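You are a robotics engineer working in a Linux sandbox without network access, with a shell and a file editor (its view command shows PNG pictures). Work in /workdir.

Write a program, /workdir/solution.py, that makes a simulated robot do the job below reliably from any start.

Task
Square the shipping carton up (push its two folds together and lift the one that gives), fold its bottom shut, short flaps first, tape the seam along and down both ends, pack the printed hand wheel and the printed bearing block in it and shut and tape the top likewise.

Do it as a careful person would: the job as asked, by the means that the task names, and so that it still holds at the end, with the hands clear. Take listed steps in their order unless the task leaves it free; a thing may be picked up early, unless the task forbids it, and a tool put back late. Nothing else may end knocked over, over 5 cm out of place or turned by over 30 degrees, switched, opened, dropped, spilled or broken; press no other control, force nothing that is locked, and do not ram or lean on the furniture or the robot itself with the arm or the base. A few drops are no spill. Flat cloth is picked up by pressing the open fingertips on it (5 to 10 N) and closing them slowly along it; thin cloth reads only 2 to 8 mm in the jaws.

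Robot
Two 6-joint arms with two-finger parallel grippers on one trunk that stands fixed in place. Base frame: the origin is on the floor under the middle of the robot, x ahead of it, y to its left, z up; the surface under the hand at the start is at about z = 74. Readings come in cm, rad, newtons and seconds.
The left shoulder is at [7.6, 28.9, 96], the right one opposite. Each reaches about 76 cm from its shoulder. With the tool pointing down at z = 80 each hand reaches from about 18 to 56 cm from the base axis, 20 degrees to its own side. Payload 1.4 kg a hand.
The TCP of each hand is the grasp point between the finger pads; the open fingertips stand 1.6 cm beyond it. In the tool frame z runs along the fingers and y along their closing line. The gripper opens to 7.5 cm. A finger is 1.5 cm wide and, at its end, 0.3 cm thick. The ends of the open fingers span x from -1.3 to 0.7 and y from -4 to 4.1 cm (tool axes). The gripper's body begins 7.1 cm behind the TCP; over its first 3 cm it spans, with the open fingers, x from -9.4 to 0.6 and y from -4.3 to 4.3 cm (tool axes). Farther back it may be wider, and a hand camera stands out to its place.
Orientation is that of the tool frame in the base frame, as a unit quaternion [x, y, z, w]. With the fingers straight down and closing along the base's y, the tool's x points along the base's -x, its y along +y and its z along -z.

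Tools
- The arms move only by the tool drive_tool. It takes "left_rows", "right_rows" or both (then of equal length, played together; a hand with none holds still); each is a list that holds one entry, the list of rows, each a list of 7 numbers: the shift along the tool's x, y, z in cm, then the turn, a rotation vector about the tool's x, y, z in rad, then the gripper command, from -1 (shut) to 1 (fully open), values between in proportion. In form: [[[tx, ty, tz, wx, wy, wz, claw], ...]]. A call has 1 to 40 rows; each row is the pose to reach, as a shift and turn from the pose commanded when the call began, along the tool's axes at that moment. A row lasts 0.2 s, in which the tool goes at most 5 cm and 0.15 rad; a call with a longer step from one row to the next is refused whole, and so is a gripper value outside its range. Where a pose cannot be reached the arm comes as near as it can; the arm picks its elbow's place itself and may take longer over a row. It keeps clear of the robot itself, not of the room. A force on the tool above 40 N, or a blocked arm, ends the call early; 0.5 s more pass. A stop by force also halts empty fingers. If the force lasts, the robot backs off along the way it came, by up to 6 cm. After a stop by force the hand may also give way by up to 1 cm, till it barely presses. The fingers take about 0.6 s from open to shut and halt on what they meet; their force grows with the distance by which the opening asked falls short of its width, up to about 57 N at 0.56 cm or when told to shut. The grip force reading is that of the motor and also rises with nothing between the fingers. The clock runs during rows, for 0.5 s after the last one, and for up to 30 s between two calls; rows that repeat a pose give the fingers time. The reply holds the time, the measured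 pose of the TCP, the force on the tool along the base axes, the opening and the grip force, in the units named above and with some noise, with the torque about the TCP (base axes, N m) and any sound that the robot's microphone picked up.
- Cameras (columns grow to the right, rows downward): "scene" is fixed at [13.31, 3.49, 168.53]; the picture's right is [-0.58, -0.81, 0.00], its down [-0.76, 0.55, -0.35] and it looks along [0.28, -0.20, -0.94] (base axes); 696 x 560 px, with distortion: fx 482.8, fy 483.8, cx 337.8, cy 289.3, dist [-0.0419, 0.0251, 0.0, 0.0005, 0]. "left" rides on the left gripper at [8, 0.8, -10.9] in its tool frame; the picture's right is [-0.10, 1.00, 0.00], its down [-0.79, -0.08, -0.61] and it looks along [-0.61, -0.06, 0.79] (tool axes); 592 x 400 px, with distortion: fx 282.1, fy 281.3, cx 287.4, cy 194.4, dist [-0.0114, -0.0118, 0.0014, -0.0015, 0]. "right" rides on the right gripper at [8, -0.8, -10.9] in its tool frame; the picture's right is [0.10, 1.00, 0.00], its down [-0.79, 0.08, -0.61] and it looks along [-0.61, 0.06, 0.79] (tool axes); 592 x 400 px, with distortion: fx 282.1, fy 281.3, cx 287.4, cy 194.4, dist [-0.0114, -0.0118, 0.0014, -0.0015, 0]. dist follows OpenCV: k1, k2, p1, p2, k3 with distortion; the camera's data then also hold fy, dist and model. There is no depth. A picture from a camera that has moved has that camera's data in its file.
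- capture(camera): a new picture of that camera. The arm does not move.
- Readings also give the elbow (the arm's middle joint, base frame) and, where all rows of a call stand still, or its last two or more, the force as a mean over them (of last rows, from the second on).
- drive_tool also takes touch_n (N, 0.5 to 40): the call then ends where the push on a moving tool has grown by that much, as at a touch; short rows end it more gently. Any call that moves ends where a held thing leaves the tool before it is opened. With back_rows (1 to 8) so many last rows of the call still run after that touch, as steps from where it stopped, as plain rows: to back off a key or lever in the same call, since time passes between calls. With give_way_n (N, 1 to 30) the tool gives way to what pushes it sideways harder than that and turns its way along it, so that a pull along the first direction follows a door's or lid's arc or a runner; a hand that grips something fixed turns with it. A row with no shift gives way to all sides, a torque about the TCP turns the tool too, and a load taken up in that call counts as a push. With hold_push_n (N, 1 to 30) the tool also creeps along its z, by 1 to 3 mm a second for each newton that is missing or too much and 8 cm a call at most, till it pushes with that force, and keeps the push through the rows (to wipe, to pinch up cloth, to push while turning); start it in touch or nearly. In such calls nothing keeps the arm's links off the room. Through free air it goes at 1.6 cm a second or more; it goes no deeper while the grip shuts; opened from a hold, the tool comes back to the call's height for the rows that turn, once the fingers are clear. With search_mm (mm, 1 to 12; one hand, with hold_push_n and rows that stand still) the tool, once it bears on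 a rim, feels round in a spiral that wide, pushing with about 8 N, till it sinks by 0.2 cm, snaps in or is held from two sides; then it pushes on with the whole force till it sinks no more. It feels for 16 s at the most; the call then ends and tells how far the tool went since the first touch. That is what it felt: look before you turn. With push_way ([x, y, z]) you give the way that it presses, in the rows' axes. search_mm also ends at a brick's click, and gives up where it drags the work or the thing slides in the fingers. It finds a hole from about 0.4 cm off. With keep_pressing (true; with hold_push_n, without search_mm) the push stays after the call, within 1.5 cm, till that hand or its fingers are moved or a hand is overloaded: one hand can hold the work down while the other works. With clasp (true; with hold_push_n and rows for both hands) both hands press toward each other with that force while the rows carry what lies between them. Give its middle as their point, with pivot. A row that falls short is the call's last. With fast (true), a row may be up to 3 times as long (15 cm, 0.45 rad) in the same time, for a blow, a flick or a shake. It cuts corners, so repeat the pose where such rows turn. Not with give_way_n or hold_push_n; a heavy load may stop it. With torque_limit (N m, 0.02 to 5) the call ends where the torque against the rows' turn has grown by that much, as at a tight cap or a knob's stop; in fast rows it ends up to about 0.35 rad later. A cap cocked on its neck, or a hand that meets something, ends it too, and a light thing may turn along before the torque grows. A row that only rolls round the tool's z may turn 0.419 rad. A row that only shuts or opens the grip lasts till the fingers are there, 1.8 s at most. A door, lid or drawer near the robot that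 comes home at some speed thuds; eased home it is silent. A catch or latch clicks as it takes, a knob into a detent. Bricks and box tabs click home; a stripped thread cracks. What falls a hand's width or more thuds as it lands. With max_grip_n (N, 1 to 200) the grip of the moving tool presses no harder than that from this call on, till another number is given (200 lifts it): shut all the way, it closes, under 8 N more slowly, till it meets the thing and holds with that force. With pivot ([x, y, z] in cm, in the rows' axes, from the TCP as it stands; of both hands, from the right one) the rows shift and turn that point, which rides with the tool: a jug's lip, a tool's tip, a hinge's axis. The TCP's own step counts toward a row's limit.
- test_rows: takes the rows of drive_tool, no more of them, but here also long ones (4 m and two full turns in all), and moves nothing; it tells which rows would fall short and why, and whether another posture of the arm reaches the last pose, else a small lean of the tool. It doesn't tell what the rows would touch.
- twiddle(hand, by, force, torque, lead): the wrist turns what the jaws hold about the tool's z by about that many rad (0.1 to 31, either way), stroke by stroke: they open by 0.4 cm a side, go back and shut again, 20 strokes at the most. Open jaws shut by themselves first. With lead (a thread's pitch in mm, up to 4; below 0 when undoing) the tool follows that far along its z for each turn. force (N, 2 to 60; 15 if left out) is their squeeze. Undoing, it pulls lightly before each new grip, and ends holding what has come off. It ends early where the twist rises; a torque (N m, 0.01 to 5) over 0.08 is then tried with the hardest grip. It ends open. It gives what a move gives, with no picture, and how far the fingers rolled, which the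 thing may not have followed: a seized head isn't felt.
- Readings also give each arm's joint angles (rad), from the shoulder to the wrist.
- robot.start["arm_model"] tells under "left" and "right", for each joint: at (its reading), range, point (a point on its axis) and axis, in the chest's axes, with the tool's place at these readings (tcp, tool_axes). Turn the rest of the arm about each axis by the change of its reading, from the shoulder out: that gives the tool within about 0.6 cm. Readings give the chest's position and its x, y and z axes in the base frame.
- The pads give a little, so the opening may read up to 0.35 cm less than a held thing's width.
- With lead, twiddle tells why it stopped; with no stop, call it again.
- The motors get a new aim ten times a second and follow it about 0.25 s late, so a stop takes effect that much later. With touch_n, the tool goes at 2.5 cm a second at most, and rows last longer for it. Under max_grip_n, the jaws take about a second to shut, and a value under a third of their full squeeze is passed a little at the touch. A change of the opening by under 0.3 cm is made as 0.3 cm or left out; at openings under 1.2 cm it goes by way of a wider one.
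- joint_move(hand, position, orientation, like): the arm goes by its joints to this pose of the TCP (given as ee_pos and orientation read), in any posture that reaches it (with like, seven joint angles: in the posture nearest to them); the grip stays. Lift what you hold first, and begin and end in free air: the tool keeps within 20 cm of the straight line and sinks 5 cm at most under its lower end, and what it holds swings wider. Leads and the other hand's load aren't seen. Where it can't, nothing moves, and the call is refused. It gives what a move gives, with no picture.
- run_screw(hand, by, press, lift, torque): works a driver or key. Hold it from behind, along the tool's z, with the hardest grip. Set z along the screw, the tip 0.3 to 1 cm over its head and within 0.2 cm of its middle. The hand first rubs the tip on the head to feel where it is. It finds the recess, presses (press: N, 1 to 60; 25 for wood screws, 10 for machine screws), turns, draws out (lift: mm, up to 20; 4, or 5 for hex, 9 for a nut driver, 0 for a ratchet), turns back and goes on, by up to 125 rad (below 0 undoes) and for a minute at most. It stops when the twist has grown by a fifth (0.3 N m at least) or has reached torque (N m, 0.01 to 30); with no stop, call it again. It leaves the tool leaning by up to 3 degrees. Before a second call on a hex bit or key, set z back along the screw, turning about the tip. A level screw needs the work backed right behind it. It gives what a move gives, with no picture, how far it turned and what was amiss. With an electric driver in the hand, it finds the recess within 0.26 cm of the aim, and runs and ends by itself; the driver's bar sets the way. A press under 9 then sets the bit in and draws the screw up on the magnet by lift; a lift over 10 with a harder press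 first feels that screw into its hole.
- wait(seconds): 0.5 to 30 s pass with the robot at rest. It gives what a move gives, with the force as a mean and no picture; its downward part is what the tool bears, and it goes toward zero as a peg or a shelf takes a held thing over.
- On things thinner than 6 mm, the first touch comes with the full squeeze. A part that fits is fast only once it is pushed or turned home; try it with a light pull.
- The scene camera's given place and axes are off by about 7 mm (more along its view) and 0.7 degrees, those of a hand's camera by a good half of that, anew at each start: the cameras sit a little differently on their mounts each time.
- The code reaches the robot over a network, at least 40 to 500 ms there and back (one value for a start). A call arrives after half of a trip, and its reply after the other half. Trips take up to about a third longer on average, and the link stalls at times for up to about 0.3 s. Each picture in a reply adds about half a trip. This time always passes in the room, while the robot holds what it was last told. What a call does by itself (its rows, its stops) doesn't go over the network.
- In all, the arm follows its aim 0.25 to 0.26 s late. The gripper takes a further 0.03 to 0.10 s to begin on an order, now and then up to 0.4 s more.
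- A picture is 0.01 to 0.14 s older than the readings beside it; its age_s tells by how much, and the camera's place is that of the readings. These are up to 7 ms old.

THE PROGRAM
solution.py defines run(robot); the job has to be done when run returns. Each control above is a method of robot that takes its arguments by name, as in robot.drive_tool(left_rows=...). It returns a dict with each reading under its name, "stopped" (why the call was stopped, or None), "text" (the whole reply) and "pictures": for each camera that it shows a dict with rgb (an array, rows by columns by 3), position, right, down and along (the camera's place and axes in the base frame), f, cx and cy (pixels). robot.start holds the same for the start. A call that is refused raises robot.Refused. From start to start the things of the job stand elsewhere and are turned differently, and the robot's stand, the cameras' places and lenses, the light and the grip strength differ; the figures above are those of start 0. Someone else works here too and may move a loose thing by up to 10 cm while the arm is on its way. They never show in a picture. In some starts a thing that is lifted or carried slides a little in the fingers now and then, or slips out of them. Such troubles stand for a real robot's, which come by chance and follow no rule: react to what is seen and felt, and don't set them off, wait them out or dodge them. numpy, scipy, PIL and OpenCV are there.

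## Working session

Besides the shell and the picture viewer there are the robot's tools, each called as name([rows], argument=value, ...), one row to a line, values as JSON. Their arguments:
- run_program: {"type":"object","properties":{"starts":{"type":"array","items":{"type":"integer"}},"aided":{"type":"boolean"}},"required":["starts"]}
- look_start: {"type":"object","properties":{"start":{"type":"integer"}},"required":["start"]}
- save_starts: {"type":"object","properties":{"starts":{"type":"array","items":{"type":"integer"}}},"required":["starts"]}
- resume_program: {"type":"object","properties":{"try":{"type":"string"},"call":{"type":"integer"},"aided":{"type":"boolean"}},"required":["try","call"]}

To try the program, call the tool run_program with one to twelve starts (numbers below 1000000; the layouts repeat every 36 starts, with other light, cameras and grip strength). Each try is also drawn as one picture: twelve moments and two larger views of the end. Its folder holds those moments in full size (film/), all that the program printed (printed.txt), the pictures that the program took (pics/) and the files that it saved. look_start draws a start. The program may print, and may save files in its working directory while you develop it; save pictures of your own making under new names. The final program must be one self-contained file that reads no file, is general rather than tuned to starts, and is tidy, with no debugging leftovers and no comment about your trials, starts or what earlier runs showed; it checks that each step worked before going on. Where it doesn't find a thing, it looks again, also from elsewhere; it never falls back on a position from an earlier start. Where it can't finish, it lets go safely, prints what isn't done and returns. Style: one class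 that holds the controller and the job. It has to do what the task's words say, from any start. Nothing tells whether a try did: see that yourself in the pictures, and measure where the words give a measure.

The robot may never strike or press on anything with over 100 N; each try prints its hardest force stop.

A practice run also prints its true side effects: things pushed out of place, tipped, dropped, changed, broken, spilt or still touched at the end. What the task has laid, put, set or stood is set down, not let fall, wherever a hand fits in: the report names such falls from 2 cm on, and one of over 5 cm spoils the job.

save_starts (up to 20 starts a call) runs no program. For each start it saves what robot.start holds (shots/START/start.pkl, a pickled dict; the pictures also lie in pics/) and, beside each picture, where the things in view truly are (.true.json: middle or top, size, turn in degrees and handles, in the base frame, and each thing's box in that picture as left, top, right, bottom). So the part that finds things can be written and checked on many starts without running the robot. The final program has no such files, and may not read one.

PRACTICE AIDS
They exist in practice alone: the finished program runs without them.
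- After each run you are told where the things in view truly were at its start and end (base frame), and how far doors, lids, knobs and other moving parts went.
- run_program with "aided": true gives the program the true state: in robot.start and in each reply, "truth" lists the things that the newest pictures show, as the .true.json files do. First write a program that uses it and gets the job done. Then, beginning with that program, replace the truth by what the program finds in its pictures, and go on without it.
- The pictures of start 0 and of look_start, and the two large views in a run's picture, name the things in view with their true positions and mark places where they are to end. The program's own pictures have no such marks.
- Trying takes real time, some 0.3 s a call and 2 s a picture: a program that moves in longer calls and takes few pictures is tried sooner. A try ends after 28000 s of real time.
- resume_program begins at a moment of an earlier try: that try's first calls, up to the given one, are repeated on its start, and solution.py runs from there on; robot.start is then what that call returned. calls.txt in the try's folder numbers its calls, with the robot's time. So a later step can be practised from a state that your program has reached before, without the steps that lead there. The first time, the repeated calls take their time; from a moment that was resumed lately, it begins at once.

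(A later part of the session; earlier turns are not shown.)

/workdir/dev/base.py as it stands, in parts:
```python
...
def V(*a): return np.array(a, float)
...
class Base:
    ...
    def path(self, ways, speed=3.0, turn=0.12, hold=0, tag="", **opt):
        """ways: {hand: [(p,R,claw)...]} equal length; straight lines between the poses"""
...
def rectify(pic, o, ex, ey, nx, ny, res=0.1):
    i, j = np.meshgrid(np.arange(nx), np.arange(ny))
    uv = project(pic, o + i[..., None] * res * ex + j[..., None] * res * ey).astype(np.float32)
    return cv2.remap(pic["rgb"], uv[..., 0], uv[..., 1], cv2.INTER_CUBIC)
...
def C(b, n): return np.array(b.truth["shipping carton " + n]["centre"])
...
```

```bash
cd /workdir; python3 - <<'E'
import json
d=json.load(open('shots/27/pics/000_scene.true.json'))
t=d['things'] if isinstance(d,dict) else d
if isinstance(d,dict): print({k:v for k,v in d.items() if k!='things'})
for x in t: print(json.dumps(x))
E
ls shots/27 shots/27/pics; cat shots/27/pics/000_scene.json
```

```text
{'time_s': 0.0}
{"name": "shipping carton", "centre": [43.2, -5.5, 74.2], "size": [21.0, 9.6, 0.4], "yaw": -90.0, "tilt": 0, "foot_top_z": [74.0, 74.3]}
{"name": "printed hand wheel", "centre": [33.0, 9.2, 75.5], "size": [5.1, 5.1, 3.0], "yaw": 38.0, "tilt": 0, "foot_top_z": [74.0, 77.0], "box": [289, 356, 317, 384]}
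{"name": "shipping carton inside", "top": [39.0, -5.5, 81.8], "size": [19.8, 13.8], "yaw": -90.0}
{"name": "printed bearing block", "centre": [57.3, 16.7, 75.7], "size": [7.2, 2.8, 3.4], "yaw": 49.0, "tilt": 0, "foot_top_z": [74.0, 77.4], "box": [202, 272, 239, 294]}
{"name": "shipping carton back bottom flap", "centre": [34.6, -20.5, 75.1], "handles": [[31.6, -23.9, 75.1]], "moves": "turns", "axis": [0.0, -1.0, 0.0], "pivot": [38.4, -20.5, 75.1], "now": 0.0, "shut_open": [90.0, 0.0], "box": [378, 265, 484, 338]}
{"name": "shipping carton front bottom flap", "centre": [34.6, -5.5, 74.2], "handles": [[31.6, -2.1, 74.2]], "moves": "turns", "axis": [0.0, 1.0, 0.0], "pivot": [38.4, -5.5, 74.2], "now": 0.0, "shut_open": [90.0, 0.0], "box": [328, 307, 418, 371]}
{"name": "shipping carton left bottom flap", "centre": [35.0, -2.5, 74.8], "handles": [[32.0, -4.9, 74.9]], "moves": "turns", "axis": [0.0, -1.0, 0.03], "pivot": [38.8, -2.5, 74.8], "now": 0.0, "shut_open": [90.0, 0.0], "box": [311, 305, 392, 369]}
{"name": "shipping carton back wall", "centre": [43.2, -20.5, 75.1], "moves": "turns", "axis": [-1.0, 0.0, 0.0], "pivot": [43.2, -31.0, 74.9], "now": 178.0, "shut_open": [90.0, 0.0], "box": [355, 256, 467, 307]}
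{"name": "shipping carton left wall", "centre": [43.2, -2.5, 74.8], "moves": "turns", "axis": [-1.0, 0.0, 0.0], "pivot": [43.2, -10.0, 74.9], "now": 2.0, "shut_open": [90.0, 0.0], "box": [291, 268, 376, 337]}
{"name": "shipping carton back top flap", "centre": [51.8, -20.5, 75.1], "handles": [[54.8, -20.5, 75.1]], "moves": "turns", "axis": [0.0, 1.0, 0.0], "pivot": [48.0, -20.5, 75.1], "now": 0.0, "shut_open": [90.0, 0.0], "box": [341, 217, 399, 266]}
{"name": "shipping carton front top flap", "centre": [51.8, -5.5, 74.2], "handles": [[54.8, -5.5, 74.2]], "moves": "turns", "axis": [0.0, -1.0, 0.0], "pivot": [48.0, -5.5, 74.2], "now": 0.0, "shut_open": [90.0, 0.0], "box": [276, 238, 356, 297]}
{"name": "shipping carton left top flap", "centre": [51.4, -2.5, 74.8], "handles": [[54.4, -2.5, 74.8]], "moves": "turns", "axis": [0.0, 1.0, -0.03], "pivot": [47.6, -2.5, 74.8], "now": 0.0, "shut_open": [90.0, 0.0], "box": [277, 239, 355, 299]}
{"name": "red tape gun", "centre": [46.6, -44.1, 76.9], "size": [30.7, 12.5, 5.8], "yaw": 10.0, "tilt": 0, "foot_top_z": [74.0, 79.8], "handles": [[37.7, -47.4, 76.9]], "box": [465, 134, 546, 231]}
shots/27:
pics
start.pkl

shots/27/pics:
000_left.json
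000_left.png
000_left.true.json
000_right.json
000_right.png
000_right.true.json
000_scene.json
000_scene.png
000_scene.true.json
{"position": [-2.89, 18.55, 216.5], "right": [-0.4377, -0.8991, 0.0], "down": [-0.8401, 0.409, -0.3563], "along": [0.3204, -0.156, -0.9344], "f": 732.0, "cx": 337.8, "cy": 289.3, "fy": 733.6, "dist": [-0.0419, 0.0251, 0.0, 0.0005, 0], "model": "radial", "age_s": 0.057}
```

View /workdir/start0/pics/000_scene.png

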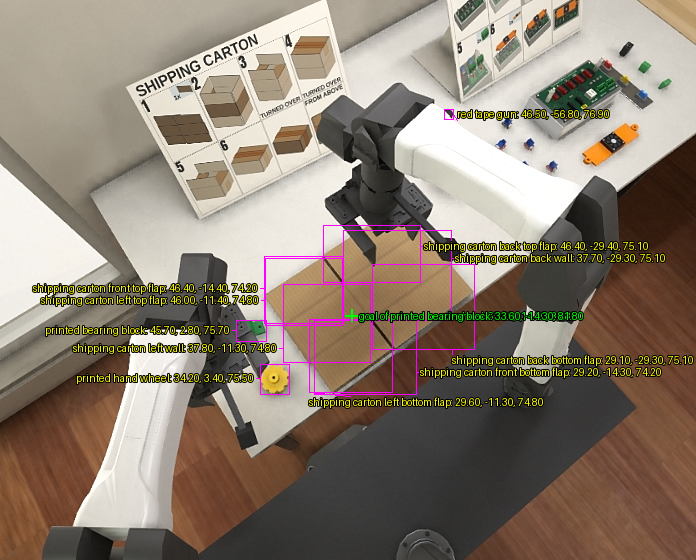

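```bash
cd /workdir; cat dev/top.py; python3 - <<'E'
import json,glob,numpy as np
for s in range(36):
    T={}
    for c in ('scene','left','right'):
        d=json.load(open(f'shots/{s}/pics/000_{c}.true.json'))
        for t in d['things']: T[t['name']]=t
    c=T['shipping carton']; y=np.radians(c['yaw']); m=np.array(c['centre'][:2])+7.5*np.array([np.cos(y),np.sin(y)])
    f=lambda n:(lambda t:"(%4.0f,%4.0f,%4.0f)"%(*t['centre'][:2],t.get('yaw',0)) if t else '       -        ')(T.get(n))
    oth=[n for n in T if 'carton' not in n and 'printed' not in n and 'gun' not in n]
    lf=[f(n) for n in T if 'leaflet' in n or 'sheet' in n or 'instr' in n]
    print("%2d C(%4.0f,%4.0f,%4.0f)"%(s,*m,c['yaw']+90),'W',f('printed hand wheel'),'B',f('printed bearing block'),'G',f('red tape gun'),*lf)
print(oth)
E
```

```text
import sys,pickle; sys.path.insert(0,'dev')
from base import *
ims=[]
for k in map(int,sys.argv[1:]):
    p=pickle.load(open(f'shots/{k}/start.pkl','rb'))['pictures']['scene']
    for a in ('position','right','down','along'): p[a]=np.array(p[a])
    res=0.25
    im=rectify(p,V(90,35,74),V(0,-1,0),V(-1,0,0),int(120/res),int(80/res),res)[:,:,::-1].copy()
    im=np.clip(im*(130/np.median(im)),0,255).astype(np.uint8)
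    for x in range(20,90,10): cv2.line(im,(0,int((90-x)/res)),(10,int((90-x)/res)),(0,0,255)); cv2.putText(im,str(x),(12,int((90-x)/res)+4),0,.35,(0,0,255))
    for y in range(-80,35,10): cv2.line(im,(int((35-y)/res),0),(int((35-y)/res),320 if y==0 else 10),(0,0,255)); cv2.putText(im,str(y),(int((35-y)/res)-8,22),0,.35,(0,0,255))
    cv2.putText(im,str(k),(440,310),0,.8,(0,255,255),2); ims.append(im)
while len(ims)%4: ims.append(ims[0]*0)
cv2.imwrite('/tmp/a.png',np.vstack([np.hstack(ims[i:i+4]) for i in range(0,len(ims),4)]))
 0 C(  38, -22,   0) W (  34,   3,-122) B (  46,   3,-108) G (  46, -57,   1)
 1 C(  44, -24,  -9) W (  37,   8,   1) B (  39,   0,  19) G (  47, -56,   6) (  68, -15, -91)
 2 C(  42,  -8,  11) W (  61,  24, 101) B (  36,  21, 141) G (  44, -35,   5) (  67,  -3, -87)Traceback (most recent call last):
  File "<stdin>", line 7, in <module>
KeyError: 'shipping carton'
```

```bash
cd /workdir; cat > dev/lay.py <<'E'
import json,glob,numpy as np
def layout(s):
    T={}
    for c in ('scene','left','right'):
        d=json.load(open(f'/workdir/shots/{s}/pics/000_{c}.true.json'))
        for t in d['things']: T[t['name']]=t
    return T
if __name__=="__main__":
  for s in range(36):
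    T=layout(s)
    if 'shipping carton' in T:
        c=T['shipping carton']; yaw=c['yaw']; y=np.radians(yaw); m=np.array(c['centre'][:2])+7.5*np.array([np.cos(y),np.sin(y)])
    else:
        k=[n for n in T if 'carton' in n and 'axis' in T[n]]
        w=[n for n in k if n.endswith('back wall')]
        if w:
            a=T[w[0]]['axis']; yaw=np.degrees(np.arctan2(-a[1],-a[0]))-90; y=np.radians(yaw); m=np.array(T[w[0]]['centre'][:2])-7.5*np.array([np.cos(y),np.sin(y)])
        else: m=[0,0]; yaw=-90
    f=lambda n:(lambda t:"(%3.0f,%3.0f,%4.0f)"%(*t['centre'][:2],t.get('yaw',0)) if t else '      -       ')(T.get(n))
    lf=[f(n) for n in T if ('leaflet' in n or 'sheet' in n or 'instr' in n) and T[n]['centre'][1]>-45]
    print("%2d C(%3.0f,%3.0f,%4.0f)"%(s,*m,yaw+90),'W',f('printed hand wheel')[:8],'B',f('printed bearing block'),'G',f('red tape gun'),*lf)
E
python3 dev/lay.py; python3 dev/top.py 0 7 20 2 4 9 13 17 22 25 30 33
```

```text
 0 C( 38,-22,   0) W ( 34,  3 B ( 46,  3,-108) G ( 46,-57,   1)
 1 C( 44,-24,  -9) W ( 37,  8 B ( 39,  0,  19) G ( 47,-56,   6) ( 68,-15, -91)
 2 C( 42, -8,  11) W ( 61, 24 B ( 36, 21, 141) G ( 44,-35,   5) ( 67, -3, -87)
 3 C( 46,-27, -10) W ( 31,  0 B ( 42,  3, -29) G ( 48,-60,   1)
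 4 C( 44,-12,   0) W ( 36, 18 B ( 45, 17,-101) G ( 44,-39,  14)
 5 C( 43,-28,   0) W ( 30,  2 B ( 54, -5,-125) G ( 47,-59,  10)
 6 C( 49,-27,  15) W ( 46,  1 B ( 37, -2,  74) G ( 54,-56,  16)
 7 C(  0,  0,   0) W ( 24, 12 B ( 48,  9, -25) G ( 42,-49,  10)
 8 C( 48,-25, -13) W ( 52, 10 B ( 44,  4, -54) G ( 49,-53,  13)
 9 C( 46,-18,   4) W ( 36,  9 B ( 46, 10, 164) G ( 50,-46,   2) ( 75, -8, -94)
10 C( 53,-23,   0) W ( 59,  1 B ( 43, 11, 150) G       -       
11 C( 53,-23,  32) W ( 44,  3 B ( 67,  3,-149) G       -       
12 C( 50,-11,   0) W ( 44, 24 B ( 58, 13, 100) G ( 53,-43,   6)
13 C( 38,-16,  35) W ( 27, 13 B ( 54,  8, -49) G ( 41,-47,  18) ( 74,-23, -91)
14 C( 36,-10, -27) W ( 29, 18 B ( 56, 17, 153) G ( 40,-45,  -4) ( 68,-22, -91)
15 C( 47,-16,   8) W ( 36, 14 B ( 56, 16,-122) G       -        ( 72,-11, -84)
16 C( 38,-27,  20) W ( 58,  4 B ( 32,  2,-133) G ( 44,-54,  10) ( 75,-39, -97)
17 C( 46,-32,   7) W ( 38,  2 B ( 54,  0,  75) G       -       
18 C( 45,-20,   1) W ( 36,  9 B ( 47, 11, 165) G ( 51,-52,   3)
19 C( 51,-24,  -1) W ( 46,  7 B ( 32, -2,   8) G ( 44,-51,   5) ( 74,-18, -85)
20 C( 50,-27,  89) W ( 49,-10 B ( 36,  4, 122) G ( 48,-50,  14)
21 C( 48,-12, -18) W ( 32,  1 B ( 55, 13, -18) G ( 47,-41,  26)
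22 C( 53,-18,   0) W ( 40, 15 B ( 64,  9,-167) G       -       
23 C( 37,-13,  -7) W ( 53, 18 B ( 42, 18,-157) G ( 48,-45,  -9) ( 74,-13, -85)
24 C( 53,-23,   0) W ( 52, 12 B ( 68, -1, 129) G       -       
25 C( 44,-23,  15) W ( 38,  5 B ( 63, -6,  27) G       -       
26 C( 39,-30,  19) W ( 34, -6 B ( 47, -2,  -5) G ( 46,-60,  16)
27 C( 43,-13,   0) W ( 33,  9 B ( 57, 17,  49) G ( 47,-44,  10)
28 C( 46,-14,  20) W ( 65,  8 B ( 41, 10, 141) G ( 47,-45,  -3)
29 C( 49,-13, -14) W ( 32, 18 B ( 43, 17,  25) G ( 49,-43,  -1)
30 C( 50,-22, -13) W ( 47, 14 B ( 41,  3, 163) G       -       
31 C( 40,-14,  -8) W ( 30, 16 B ( 48,  8, 161) G ( 42,-44,  10) ( 72,-15, -90)
32 C( 50,-19,  -7) W ( 37,  5 B ( 58,  8,-157) G       -       
33 C( 37, -5,  13) W ( 36, 22 B ( 46, 24, 140) G ( 39,-42,   9) ( 66,  1,-100)
34 C( 48,-28,   0) W ( 37,  2 B ( 55, -5, -33) G       -       
35 C( 47,-25,  25) W ( 50,  3 B ( 43,  2,  86) G       -       
```

View /tmp/a.png

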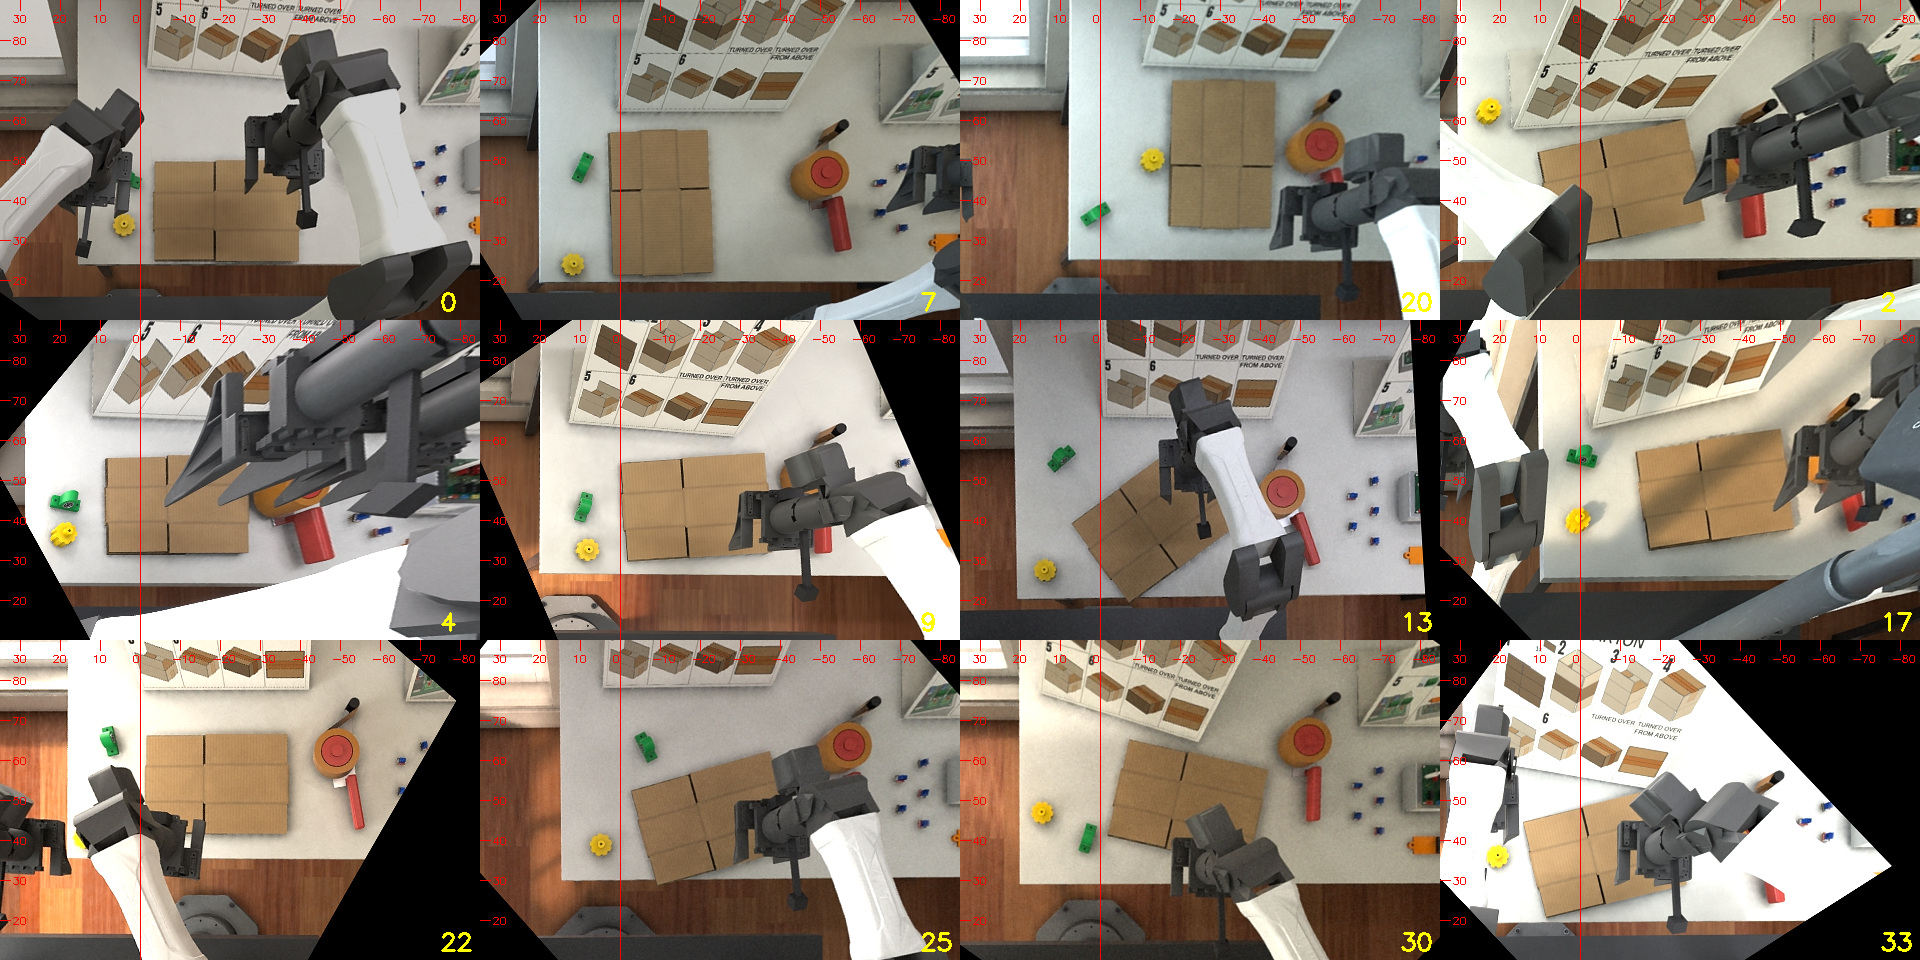

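```bash
cd /workdir; python3 - <<'E'
import glob,numpy as np,sys
np.set_printoptions(precision=2,suppress=True,linewidth=150)
for f in sorted(glob.glob('runs/*/stiff.txt')):
    L=[l.split() for l in open(f)]
    for h in ('left','right'):
        A=np.array([list(map(float,l[1:])) for l in L if l[0]==h and l[1]=='0'])
        if len(A)<8 and 'start27' in f or len(A)<2: continue
        d=np.degrees(A[:,7:13]-A[:,1:7])
        print(f[5:16],h[0],len(A),'med',np.median(d,0),'mad',np.median(abs(d-np.median(d,0)),0))
E
sed -n 1,12p runs/041_start33/printed.txt | cut -c1-220; python3 - <<'E'
import sys; sys.path.insert(0,'/workdir/dev')
from lay import *
print({tuple(layout(s)[n]['foot_top_z']) for s in range(36) for n in layout(s) if 'printed' in n or 'gun' in n},{tuple(layout(s)[n]['size']) for s in range(36) for n in layout(s) if 'printed' in n or 'gun' in n or n=='shipping carton'})
print([ (n,t.get('size'),t.get('centre'),t.get('yaw')) for n,t in layout(2).items() if 'carton' not in n or 'leaf' in n])
E
```

```text
008_start27 l 8 med [-0.66  0.35 -0.06  5.08  7.43 -2.43] mad [0.2  0.1  0.07 2.01 2.52 0.91]
008_start27 r 8 med [-0.62 -0.21 -0.25 -3.01  7.69 -2.14] mad [0.28 0.11 0.17 0.84 2.23 0.75]
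009_start27 r 10 med [-0.76  1.3  -1.34  0.92 -0.09 -0.74] mad [0.14 0.11 0.15 0.46 0.56 0.5 ]
014_start27 r 13 med [-0.4  -0.37 -0.54 -0.98 -2.17 -3.57] mad [1.74 6.4  3.16 6.53 5.51 1.95]
015_start27 l 8 med [-0.18  0.01  0.15  0.02 -0.36 -0.62] mad [0.07 0.18 0.21 0.39 0.22 0.48]
015_start27 r 8 med [-0.13  0.1  -0.29  0.39 -0.35 -0.35] mad [0.1  0.08 0.12 0.52 0.38 0.24]
016_start27 l 9 med [-0.23 -0.34  0.78  1.04  0.61 -0.1 ] mad [0.15 0.87 1.4  1.31 0.88 0.3 ]
016_start27 r 9 med [-0.22  0.01  0.1   0.66  1.36 -0.26] mad [0.11 0.13 0.29 0.34 1.36 0.28]
018_start27 r 11 med [-0.04 -0.51  0.64 -0.33  0.01 -0.21] mad [0.04 0.12 0.24 0.39 0.28 0.21]
019_start27 r 10 med [ 0.   -0.27  0.21 -0.58  0.44 -0.16] mad [0.04 0.27 0.39 0.39 0.18 0.28]
020_start27 l 15 med [-0.09 -0.59  0.29 -0.53  0.2  -0.25] mad [0.14 0.15 0.62 0.66 0.72 0.21]
020_start27 r 16 med [ 0.06 -0.56  0.15 -0.32  1.72 -0.08] mad [0.13 0.1  0.23 0.78 1.31 0.34]
022_start27 r 18 med [-0.29  1.94 -0.58 -0.5  -0.45 -1.27] mad [0.14 0.55 0.47 1.05 1.03 0.49]
026_start27 r 12 med [-0.17 -1.43 -0.09  0.58  0.24  0.16] mad [0.28 1.4  1.98 8.4  0.9  0.17]
027_start27 r 12 med [ 0.09 -0.43  0.1  -0.2  -0.11 -0.26] mad [0.06 0.12 0.33 0.24 0.27 0.12]
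028_start27 r 13 med [-0.05 -0.11  0.1  -0.07 -0.21 -0.01] mad [0.08 0.11 0.16 0.27 0.18 0.17]
029_start27 r 9 med [  0.01  -2.17  13.63 -11.85  -0.03   0.19] mad [0.06 0.73 1.39 0.61 0.22 0.33]
031_start27 r 13 med [-0.09  0.06  0.18 -1.58  2.72 -2.21] mad [0.09 0.21 0.26 1.86 1.99 2.46]
033_start27 r 14 med [ 0.01 -0.21 -0.02 -0.26  1.18 -0.19] mad [0.1  0.27 0.32 2.4  1.06 0.67]
034_start27 r 11 med [ 0.03 -0.4  -0.13 -3.83  0.48 -5.07] mad [0.15 0.03 0.3  1.57 0.77 1.96]
035_start27 r 18 med [ 0.11  0.09  0.26  3.8  -0.4   2.46] mad [0.14 0.16 0.16 0.57 0.72 1.46]
038_start27 r 38 med [-0.01 -0.01 -0.05 -0.04  0.26 -0.05] mad [0.08 0.16 0.35 1.7  1.16 0.44]
039_start27 r 32 med [-2.92 -0.21  3.1  -6.55 -1.27 -5.95] mad [3.13 0.6  3.48 2.62 2.4  2.66]
040_start4/ r 4 med [ 0.   -0.15  0.08  0.11  0.21 -0.02] mad [0.04 0.05 0.17 0.32 0.03 0.11]
041_start33 r 4 med [ 0.05 -0.01 -0.08  0.3   0.22 -0.  ] mad [0.04 0.04 0.06 0.14 0.05 0.13]
[1]  t=3.2 
    l p=[ 29.9   60.05 104.05] e=[-0.1   0.05  0.05] er=[0.1 0.1 0. ] F=[0.7 2.6 1.6] w=7.51 g=0.0
      truth: C@[35.1, 2.4, 74.2] y-77.0 t0 lW=2 bW=178 f_b=0 l_b=0 b_b=0 l_t=0 f_t=0 b_t=0 red tape gun@[38.7, -41.5, 76.9] y9.0 t0
side 0.8075376203346213 [44.31  7.43 96.12]
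[2]  t=6.8 
    r p=[44.33  7.44 96.1 ] e=[ 0.02  0.01 -0.02] er=[-0.3 -0.3 -0.1] F=[ 0.5 -1.   0.6] w=0.0 g=39.6
      truth: C@[35.1, 2.4, 74.2] y-77.0 t0 lW=2 bW=178 l_b=0 f_b=0 b_b=0 l_t=0 f_t=0 b_t=0
[3] shot scene
front 0.4372351576813981 [38.56  6.24 94.36]
[4]  t=10.9 
    r p=[38.51  6.22 94.27] e=[-0.05 -0.02 -0.09] er=[-0.4 -0.   0.1] F=[-2.7 -1.4  0.5] w=7.51 g=0.0
      truth: C@[35.1, 2.4, 74.2] y-77.0 t0 lW=2 bW=178 l_b=0 f_b=0 b_b=0 l_t=0 f_t=0 b_t=0
{(74.0, 79.8), (74.0, 77.4), (74.0, 77.0)} {(30.7, 12.5, 5.8), (5.1, 5.1, 3.0), (21.0, 9.6, 0.4), (7.2, 2.8, 3.4)}
[('printed hand wheel', [5.1, 5.1, 3.0], [60.6, 23.9, 75.5], 101.0), ('printed bearing block', [7.2, 2.8, 3.4], [36.4, 21.2, 75.7], 141.0), ('red tape gun', [30.7, 12.5, 5.8], [44.3, -34.9, 76.9], 5.0), ('carton leaflet', [42.0, 19.3, 26.5], [67.1, -2.8, 87.3], -87.0)]
```

```bash
cd /workdir; cat > dev/edges.py <<'E'
import sys,pickle; sys.path.insert(0,'dev')
from base import *
from lay import layout
out={}
for k in range(36):
    p=pickle.load(open(f'shots/{k}/start.pkl','rb'))['pictures']['scene']
    for a in ('position','right','down','along'): p[a]=np.array(p[a])
    res=.25
    im=rectify(p,V(10,-80,74),V(0,1,0),V(1,0,0),500,320,res).astype(float)
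    ok=im.sum(2)>0
    v=im.max(2); s=(v-im.min(2))/(v+1)
    ref=np.percentile(v[100:200,80:320][ok[100:200,80:320]],75)
    tab=(s<.22)&(v>.6*ref); flo=(im[...,0]>1.25*im[...,2])&(im[...,0]>1.25*im[...,1])
    def step(a,b):
        c=np.cumsum(b-a); return np.argmax(c)
    r=slice(60,350); t=tab[:130,r].mean(1); f=flo[:130,r].mean(1)
    e=10+res*np.argmax(t[6:]-t[:-6]+f[:-6]-f[6:]+.3*(np.roll(t,-4)-np.roll(t,-2))[:-6])+3*res
    i=int((e-10)/res); t=tab[i+4:i+70,330:].mean(0); f=flo[i+4:i+70,330:].mean(0)
    l=-80+res*(330+np.argmax(t[:-6]-t[6:]+f[6:]-f[:-6])+3)
    T=layout(k); lf=T.get('carton leaflet')
    print(k,e,l,lf and (round(lf['centre'][0]-9.65-e,1),round(lf['centre'][1]-l,1)),end=' | ')
    out[k]=(e,l)
pickle.dump(out,open('dev/edges.pkl','wb'))
E
python3 dev/edges.py; ls runs/041_start33/pics; sed -n 1,5p runs/041_start33/calls.txt
```

```text
0 23.75 16.25 None | 1 25.5 16.75 (np.float64(33.2), np.float64(-31.6)) | 2 25.25 31.25 (np.float64(32.2), np.float64(-34.0)) | 3 26.25 9.25 None | 4 23.5 16.0 None | 5 23.75 11.0 None | 6 29.5 11.25 None | 7 19.5 21.0 None | 8 30.0 15.25 None | 9 26.5 19.75 (np.float64(39.2), np.float64(-28.2)) | 10 33.0 15.25 None | 11 34.0 10.25 None | 12 30.25 12.0 None | 13 20.75 20.5 (np.float64(43.4), np.float64(-43.9)) | 14 20.25 24.25 (np.float64(38.5), np.float64(-46.0)) | 15 23.25 24.5 (np.float64(39.0), np.float64(-35.5)) | 16 25.0 10.5 (np.float64(39.9), np.float64(-49.4)) | 17 25.25 27.25 None | 18 24.5 19.75 None | 19 24.0 14.75 (np.float64(40.4), np.float64(-33.2)) | 20 25.0 8.75 None | 21 24.0 23.75 None | 22 35.5 18.0 None | 23 24.25 25.25 (np.float64(39.6), np.float64(-38.0)) | 24 33.75 16.25 None | 25 30.25 14.25 None | 26 25.75 9.75 None | 27 24.5 24.25 None | 28 24.5 8.75 None | 29 24.5 26.25 None | 30 29.25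 19.75 None | 31 20.5 25.25 (np.float64(41.4), np.float64(-40.2)) | 32 25.75 19.0 None | 33 19.75 35.5 (np.float64(36.4), np.float64(-34.1)) | 34 29.75 11.25 None | 35 30.0 13.75 None | 000_left.json
000_left.png
000_right.json
000_right.png
000_scene.json
000_scene.png
004_scene.json
004_scene.png
006_scene.json
006_scene.png
008_scene.json
008_scene.png
011_scene.json
011_scene.png
1 3.2 s drive_tool
2 6.8 s drive_tool
3 6.9 s capture
4 10.9 s drive_tool
5 11.0 s capture
```

```bash
cd /workdir; grep -h "^R " runs/039_start27/printed.txt | cut -c1-210 | head -40; grep -h -o "STOP.*" runs/*/printed.txt | cut -c1-130 | sort | uniq -c | sort -rn | head -8; grep -h "joints allow\|out of reach" runs/*/printed.txt | cut -c1-260 | head -2
```

```text
R [-7.   0.   1.5] 60 (1, -8) read [-6.75  0.42  1.85] d 59.0 true~ [-6.9   0.25  1.26] corr [0.1 0.5 0. ] heard: rip
R [-5.   0.   1.5] 60 (1, -8) read [-4.82  0.14  1.84] d 59.0 true~ [-4.94  0.02  1.27] corr [-0.08  0.2   0.  ] heard: rip
R [-3.   0.   1.5] 60 (1, -8) read [-2.88  0.14  1.8 ] d 59.0 true~ [-3.06 -0.07  1.27] corr [-0.21  0.11  0.  ] heard: rip
R [-1.   0.   1.5] 60 (1, -8) read [-0.99  0.12  1.78] d 59.0 true~ [-1.21 -0.02  1.27] corr [-0.29  0.01  0.  ] heard: rip
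R [-1.  0.  3.] 65 (0, 0) read [-0.93 -0.18  3.33] d 64.0 true~ [-1.18 -0.26  2.57] corr [-0.3  -0.07  0.  ]
R [4.5 0.  3. ] 70 (0, 0) read [ 4.44 -0.1   3.05] d 69.0 true~ [ 4.17 -0.19  2.48] corr [-0.35  0.05 -0.23]
R [4.5 0.  1.3] 70 (0, -8) read [ 4.04 -0.25  1.4 ] d 70.0 true~ [ 3.89 -0.3   1.28] corr [-0.3   0.12 -0.27] heard: rip
R [2.7 1.  1.3] 65 (-1, -8) read [2.77 0.82 1.52] d 64.0 true~ [2.78 0.79 1.26] corr [ 0.02  0.29 -0.27]
R [ 0.9 -1.   1.3] 65 (-1, -8) read [ 1.52 -0.73  1.59] d 63.0 true~ [ 1.56 -0.7   1.29] corr [-0.03  0.42 -0.27] heard: rip
R [ 0.9 -1.   1.3] 65 (-1, -8) read [ 1.14 -1.    1.59] d 63.0 true~ [ 1.25 -0.9   1.29] corr [-0.46  0.23 -0.27]
R [-0.9 -1.3  1.3] 65 (-1, -8) read [-0.94 -1.37  1.61] d 63.0 true~ [-0.8  -1.32  1.29] corr [-0.63  0.23 -0.27] heard: rip
R [-2.7 -0.7  1.3] 65 (-1, -8) read [-2.77 -0.8   1.64] d 63.0 true~ [-2.65 -0.76  1.29] corr [-0.6   0.27 -0.27] heard: rip
R [-4.5  0.   1.3] 65 (-1, -8) read [-4.62 -0.04  1.67] d 63.0 true~ [-4.53  0.02  1.29] corr [-0.56  0.34 -0.27] heard: rip
R [-6.3  0.   1.6] 55 (-1, -7) read [-7.5   1.94 -1.58] d 58.0 true~ [-8.12  4.67 -1.54] corr [-0.47  0.37 -0.27]
R [-8.1  0.   1.6] 48 (-1, -7) read [-7.23  1.3  -2.03] d 49.0 true~ [-7.94  4.16 -2.07] corr [ 0.37 -0.99 -0.27]
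R [-9.9  0.   1.6] 42 (-1, -7) read [-8.62  0.7  -2.7 ] d 42.0 true~ [-9.3   3.64 -2.93] corr [-0.24 -1.9  -0.27]
R [-10.5   0.    2.2] 38 (-1, -3) read [-9.41 -3.39  1.65] d 33.0 true~ [-10.16  -0.45   0.89] corr [-1.13 -2.39 -0.27]
R [-10.5   0.    2.2] 38 (-1, -3) read [-10.23  -1.6    1.95] d 33.0 true~ [-11.01   1.27   1.13] corr [-1.9  -0.01 -0.27]
R [-11.5   0.    2.2] 36 (-1, 0) read [-10.64  -1.33   4.18] d 28.0 true~ [-11.46   1.47   3.14] corr [-2.08  1.11 -0.27]
R [-11.5   0.    2.2] 36 (-1, 0) read [-11.21  -0.59   4.03] d 28.0 true~ [-11.92   2.15   2.94] corr [-2.69  2.04 -0.27]
R [-13.5   0.    1.8] 35 (-1, 0) read [-13.39   0.08   2.99] d 27.0 true~ [-14.13   2.86   2.04] corr [-2.89  2.45 -0.27]
R [-13.5   0.    1.8] 35 (-1, 0) read [-13.22  -0.02   2.25] d 27.0 true~ [-14.07   2.68   1.34] corr [-2.96  2.39 -1.1 ]
R [-13.5   0.    1.8] 35 (-1, 0) read [-13.41  -0.01   1.82] d 27.0 true~ [-14.05   2.78   0.84] corr [-3.16  2.41 -1.41]
R [-13.5   0.   -0.7] 35 (0, -1) read [-12.59   0.47  -0.95] d 27.0 true~ [-13.42   3.24  -1.81] corr [-3.22  2.42 -1.42]
R [-13.5   0.   -0.7] 35 (0, -1) read [-13.28   0.12  -0.96] d 27.0 true~ [-14.     2.88  -1.81] corr [-3.86  2.09 -1.25]
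R [-12.    0.   -0.7] 35 (1, -1) read [-11.51   0.54  -0.12] d 26.0 true~ [-12.37   3.29  -1.08] corr [-4.    2.01 -1.06]
R [-12.    0.   -0.7] 35 (2, -1) read [-10.92   0.56  -0.27] d 25.0 true~ [-11.77   3.36  -1.27] corr [-4.    1.64 -1.47]
R [-12.    0.   -0.7] 35 (3, -1) read [-10.31   0.5   -0.24] d 24.0 true~ [-11.28   3.18  -1.21] corr [-4.    1.24 -1.77]
R [-12.    0.   -0.7] 35 (4, -1) read [-9.78  0.63 -0.21] d 23.0 true~ [-10.72   3.26  -1.21] corr [-4.    0.89 -2.09]
R [-12.    0.   -1.7] 35 (5, -2) read [-9.28  0.71 -1.6 ] d 23.0 true~ [-10.37   3.34  -2.5 ] corr [-4.    0.45 -2.44]
      1 STOP stopped in row 5 (right hand): the held thing left the tool; the commanded pose is now the measured one
      1 STOP stopped in row 5 (left hand): the force on the tool passed its limit at 44 N (the readings are from after the 
      1 STOP stopped in row 4 (left hand): the force on the tool passed its limit at 40 N (the readings are from after the 
      1 STOP stopped in row 14 (left hand): the force on the tool passed its limit at 49 N (the readings are from after the
      1 STOP stopped in row 13 (left hand): the force on the tool passed its limit at 41 N (the readings are from after the
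    r p=[ 33.83 -10.02 100.12] e=[-0.17 -0.02  0.12] er=[-0.  -0.2 -0.1] F=[-3.2 -1.8 -2.4] w=7.5 g=0.0 right joints allow a turn about the tool's z of: [1.396, -2.793]
right joints allow a turn about the tool's z of: [1.396, -2.793]
```

```bash
mkdir -p /workdir/src; cd /workdir/src; cat > 1_geo.py <<'E'
"""Squares up a flat shipping carton, shuts and tapes its bottom, packs two printed parts and shuts and tapes the top.

Lengths are in cm, forces in N, angles in degrees (joint angles in rad). A pose is (position, axes) in the base frame.
"""
from collections import namedtuple
from itertools import product

import cv2
import numpy as np
from scipy.spatial.transform import Rotation as Rot


def V(*numbers):
    return np.array(numbers, float)


def unit(v):
    return np.asarray(v, float) / np.linalg.norm(v)


def sin(angle):
    return np.sin(np.radians(angle))


def cos(angle):
    return np.cos(np.radians(angle))


def wrap(angle, period=360):
    return (angle + period / 2) % period - period / 2


def heading(angle):
    return V(cos(angle), sin(angle), 0)


def azimuth(v):
    return np.degrees(np.arctan2(v[1], v[0]))


def spin(axis, rad):
    """Rotation matrices about a coordinate axis, one for each angle."""
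    i, j = (axis + 1) % 3, (axis + 2) % 3
    R = np.zeros(np.shape(rad) + (3, 3))
    R[..., axis, axis] = 1
    R[..., i, i] = R[..., j, j] = np.cos(rad)
    R[..., j, i] = np.sin(rad)
    R[..., i, j] = -R[..., j, i]
    return R


def Rx(angle):
    return spin(0, np.radians(angle))


def Ry(angle):
    return spin(1, np.radians(angle))


def Rz(angle):
    return spin(2, np.radians(angle))


def frame(z, x):
    """Axes with this z, and with an x as near to the given one as can be."""
    z = unit(z)
    x = unit(x - z * (z @ x))
    return np.column_stack([x, np.cross(z, x), z])


def leaning(toward, tilt):
    """Fingers that point down and lean toward a level direction, with the camera under them."""
    return frame(toward * sin(tilt) - Z * cos(tilt), -toward)


def between(a, b, share):
    turn = Rot.from_matrix(a[1].T @ b[1]).as_rotvec()
    return a[0] + share * (b[0] - a[0]), a[1] @ Rot.from_rotvec(share * turn).as_matrix()


def apart(a, b):
    """Distance and angle (rad) between two poses."""
    return np.linalg.norm(a[0] - b[0]), np.arccos(np.clip((np.trace(a[1].T @ b[1]) - 1) / 2, -1, 1))


def box_distance(points, box):
    centre, R, half = box
    d = np.abs((points - centre) @ R) - half
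    return np.linalg.norm(np.maximum(d, 0), axis=-1) + np.minimum(d.max(-1), 0)


X, Y, Z = np.eye(3)
DOWN = leaning(X, 0)
TABLE = 74.0

# The arms. The left one is the mirror image of the right one.
HANDS = ("left", "right")
SIDE = {"left": 1.0, "right": -1.0}
OTHER = {"left": "right", "right": "left"}
SHOULDER = V(6, -30, 96)
LOW = V(-2.583, -1.536, 0.035, -1.536, 0.035, -2.059)
HIGH = V(3.019, 2.059, 3.054, 1.536, 3.107, 2.059)
STIFFNESS = V(296, 320, 320, 8.8, 8.8, 8.8)  # N m per rad, from the command to the true joint
FLEX = 0.25  # give that the readings don't show, as a share of that which they show
TIP = V(0, 0, 1.6)
TRUNK = (V(2, 0, 60), np.eye(3), V(15, 45, 29.5))
# Balls (x, y, z, radius) that cover the upper arm, the forearm, the wrist, the hand and a shut finger.
BALLS = [np.array(balls, float) for balls in (
    [(0, 0, 7, 5), (0, 0, 13, 4.5), (0, 0, 19, 4.5), (0, 0, 26.4, 5.5)],
    [(4, 0, 5, 5), (10, 0, 6, 4), (15, 0, 6, 3.8), (20, 0, 6, 3.8), (24.5, 0, 6, 4.5)],
    [(3.7, 0, 3, 4.2), (7.4, 0, 0, 3.8), (7.4, 0, 6, 3.8)],
    [(-4.4, 0, -13.5, 3.4), (-4.4, 0, -10.3, 3.2), (-8.2, 0, -9, 2), (-1.5, 2.4, -7.5, 2.3), (-1.5, -2.4, -7.5, 2.3),
     (-4.5, 2.6, -7.5, 2.2), (-4.5, -2.6, -7.5, 2.2), (-7.4, 2.4, -7.2, 2.3), (-7.4, -2.4, -7.2, 2.3),
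     (0.5, 0, -12.3, 1.5), (3, 0, -12.3, 1.5), (5.5, 0, -12.3, 1.5), (8.4, -0.8, -12.2, 2.2)],
    [(0, 0.2, 0.9, 0.8), (-0.4, 0.4, -0.7, 1.2), (-1.2, 0.7, -2.6, 1.7), (-1.2, 1.1, -5, 1.8), (-3.4, 1.1, -4.4, 1.8),
     (-6.6, 1.1, -5.9, 1.8)])]
RADII = np.concatenate([balls[:, 3] for balls in BALLS + BALLS[-1:]])
CAMERA_BALL = sum(map(len, BALLS[:4])) - 1


def links(hand, q):
    """Frames of upper arm, forearm, wrist and tool for joint angles of shape (..., 6)."""
    q = np.moveaxis(np.asarray(q, float), -1, 0)
    R0 = spin(2, q[0])
    p1, R1 = SHOULDER + R0 @ V(2, 0, 0), R0 @ spin(1, q[1])
    p2, R2 = p1 + R1 @ V(0, 0, 26.4), R1 @ spin(1, q[2] - np.pi / 2)
    p3, R3 = p2 + R2 @ V(24.5, 0, 6), R2 @ spin(1, q[3])
    R4 = R3 @ spin(2, np.pi / 2 - q[4]) @ spin(0, q[5]) @ Ry(90)
    p4 = p3 + R3 @ V(7.4, 0, 0) + R4 @ V(4.4, 0, 16.63)
    mirror = V(1, -SIDE[hand], 1)
    return [(p * mirror, R * np.outer(mirror, mirror)) for p, R in ((p1, R1), (p2, R2), (p3, R3), (p4, R4))]


def forward(hand, q):
    return links(hand, q)[-1]


def inverse(hand, pose):
    """Joint angles for a pose, and the room (rad) that is left to their limits: below 0 it is out of reach."""
    mirror = V(1, -SIDE[hand], 1)
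    p, R = pose[0] * mirror, pose[1] * np.outer(mirror, mirror)
    wrist = p - R @ V(4.4, 0, 16.63) - SHOULDER
    q1 = np.arctan2(wrist[1], wrist[0])
    A = spin(2, -q1) @ R
    yaw = np.arcsin(np.clip(A[1, 2], -1, 1))
    pitch = (np.arctan2(-A[2, 2], A[0, 2]) + np.pi / 2) % (2 * np.pi) - np.pi / 2
    B = (spin(1, pitch) @ spin(2, yaw)).T @ A
    out, up = np.hypot(*wrist[:2]) - 2 - 7.4 * np.cos(pitch), wrist[2] + 7.4 * np.sin(pitch)
    upper, fore, span = 26.4, np.hypot(24.5, 6), np.hypot(out, up)
    bend = np.arccos(np.clip((span ** 2 - upper ** 2 - fore ** 2) / (2 * upper * fore), -1, 1))
    q2 = np.arctan2(out, up) - np.arctan2(fore * np.sin(bend), upper + fore * np.cos(bend))
    q3 = bend + np.arctan2(6, 24.5)
    q = V(q1, q2, q3, pitch - q2 - q3 + np.pi / 2, np.pi / 2 - yaw, np.arctan2(B[2, 1], B[1, 1]))
    return q, min((q - LOW).min(), (HIGH - q).min(), (upper + fore - span) / 10)


def pushing(hand, pose, *loads):
    """The command under which the soft arm rests at this pose and exerts the loads: (point in tool axes, force)."""
    q = inverse(hand, pose)[0]
    p, R = forward(hand, q + 1e-5 * np.vstack([np.zeros(6), np.eye(6)]))
    for point, force in loads:
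        moved = p + R @ point
        q = q + (moved[1:] - moved[0]) @ force * 1e3 / STIFFNESS
    return forward(hand, q)


def touching(hand, place, R, force=(0, 0, 0), tip=TIP):
    """The command that puts the fingertips at a place, pushing with a force."""
    pose = (place - R @ tip, R)
    return pushing(hand, pose, (tip, force)) if np.any(force) and inverse(hand, pose)[1] > -0.1 else pose


def arm_balls(hand, q, width, load=None):
    """Middles and radii of the balls that cover an arm and its load (balls in tool axes)."""
    mirror = V(1, -SIDE[hand], 1)
    finger = BALLS[4][:, :3] + V(0, width / 2, 0)
    tool = [BALLS[3][:, :3] * mirror, finger, finger * V(1, -1, 1)] + ([] if load is None else [load[:, :3]])
    local = [balls[:, :3] * mirror for balls in BALLS[:3]] + [np.vstack(tool)]
    middles = [p[..., None, :] + points @ np.swapaxes(R, -1, -2) for (p, R), points in zip(links(hand, q), local)]
    return np.concatenate(middles, -2), RADII if load is None else np.r_[RADII, load[:, 3]]


# The carton. Its axes run along the long walls, across them and from bottom to top. Shear is the angle between
# the walls; flaps are the angles of the bottom short, bottom long, top short and top long flaps (90 is shut).
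Carton = namedtuple("Carton", "centre axes shear flaps")
LONG, SHORT, WALL, FLAP, BOARD = 10.68, 7.68, 4.8, 7.6, 0.35
LYING = np.column_stack([Y, Z, X])
BOTTOM_UP = np.column_stack([X, -Y, -Z])


def panels(carton):
    """Corners of the four walls and the eight flaps."""
    across = V(-cos(carton.shear), sin(carton.shear), 0)
    posts = [LONG * a * X + SHORT * b * across for a, b in ((-1, -1), (1, -1), (1, 1), (-1, 1))]
    flaps = np.broadcast_to(np.reshape(carton.flaps, (2, -1))[:, [1, 0, -1, -2]], (2, 4))
    quads = []
    for k in range(4):
        a, b = posts[k], posts[(k + 1) % 4]
        along, half = unit(b - a), WALL - 0.4 * (k % 2)
        quads.append([a - half * Z, b - half * Z, b + half * Z, a + half * Z])
        for end, angle in zip((-Z, Z), flaps[:, k]):
            c, d = a + 0.3 * along + half * end, b - 0.3 * along + half * end
            out = FLAP * (cos(angle) * end + sin(angle) * np.cross(Z, along))
            quads.append([c, d, d + out, c + out])
    return carton.centre + np.array(quads) @ carton.axes.T


def resting(place, axes, shear, flaps):
    """A carton that rests on the table."""
    carton = Carton(V(place[0], place[1], 0), axes, shear, V(*flaps))
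    return carton._replace(centre=carton.centre + Z * (TABLE + BOARD / 2 - panels(carton)[..., 2].min()))


def carton_box(carton):
    local = (panels(carton).reshape(-1, 3) - carton.centre) @ carton.axes
    low, high = local.min(0) - BOARD / 2, local.max(0) + BOARD / 2
    return carton.centre + carton.axes @ (low + high) / 2, carton.axes, (high - low) / 2


# Loose things lie at a middle and a yaw. The gun's axes run to its nose, to the left of that and up as it lies.
Thing = namedtuple("Thing", "centre yaw")
PARTS = ("block", "wheel")
SIZE = {"block": V(7.2, 2.8, 3.4), "wheel": V(5.1, 5.1, 3.0), "gun": V(30.7, 12.5, 5.8)}
GUN_BALLS = np.array([(3.6, 0.75, 0, 6), (-13, -1.85, 0, 3), (-9, -1.85, 0, 3), (-4.5, -1.85, 0, 3),
                      (10.3, -2.5, 0, 3), (13.6, -4, 1.4, 2.2), (13.6, -4, -1.4, 2.2)])
GUN_GRIP = V(-6.5, -1.85, -0.5)
GUN_HOLD = Ry(-10) @ DOWN @ Rz(180)  # the tool's axes in the gun's while taping
GUN_WEIGHT, GUN_MIDDLE = 4.3, V(1.5, 0, 0)
ROLLER, ROLLER_RADIUS = V(14.15, -5.05, 0), 1.2


def thing_balls(name, thing):
    balls = {"gun": GUN_BALLS, "wheel": np.array([(0, 0, -0.5, 2.8)]),
             "block": np.array([(-2, 0, -0.5, 2.1), (0, 0, 0, 2), (2, 0, -0.5, 2.1)])}[name]
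    return np.column_stack([thing.centre + balls[:, :3] @ Rz(thing.yaw).T, balls[:, 3]])


class Trouble(Exception):
    """A step did not go as it should."""


E
cat > 2_ctrl.py <<'E'
class Job:
    def __init__(self, robot):
        self.robot, self.now = robot, robot.start
        self.aim = {hand: self.reading(hand) for hand in HANDS}
        self.width = {hand: 7.5 for hand in HANDS}
        self.load = {hand: None for hand in HANDS}
        self.random = np.random.default_rng(0)
        self.heard = ""
        self.edge, self.side, self.foot = 20.0, 30.0, 55.0  # the table's near and left edges, the leaflet's foot
        self.carton, self.things = None, {}

    # ---------------------------------------------------------------- controller

    def reading(self, hand):
        return V(*self.now[hand + "_ee_pos"]), Rot.from_quat(self.now[hand + "_orientation"]).as_matrix()

    def joints(self, hand):
        """Joint angles, with the give that the motors don't read."""
        read, told = inverse(hand, self.reading(hand))[0], inverse(hand, self.aim[hand])[0]
        return read + FLEX * np.clip(read - told, -0.3, 0.3)

    def pose(self, hand):
        return forward(hand, self.joints(hand))

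    def tip(self, hand):
        p, R = self.pose(hand)
        return p + R @ TIP

    def play(self, rows, **options):
        """Drives the hands through rows of (pose, opening)."""
        if any(inverse(hand, pose)[1] < -0.02 for hand in rows for pose, _ in rows[hand]):
            raise Trouble("a pose is out of reach")
        self.heard = ""
        for first in range(0, max(map(len, rows.values())), 40):
            batch = {hand: rows[hand][first:first + 40] for hand in rows}
            call = {}
            for hand in batch:
                p0, R0 = self.aim[hand]
                call[hand + "_rows"] = [[
                    [*map(float, R0.T @ (p - p0)), *map(float, Rot.from_matrix(R0.T @ R).as_rotvec()),
                     float(np.clip(width / 3.75 - 1, -1, 1))] for (p, R), width in batch[hand]]]
            self.now = self.robot.drive_tool(**call, **options)
            self.heard += "".join(line for line in self.now["text"].split("\n") if "heard" in line)
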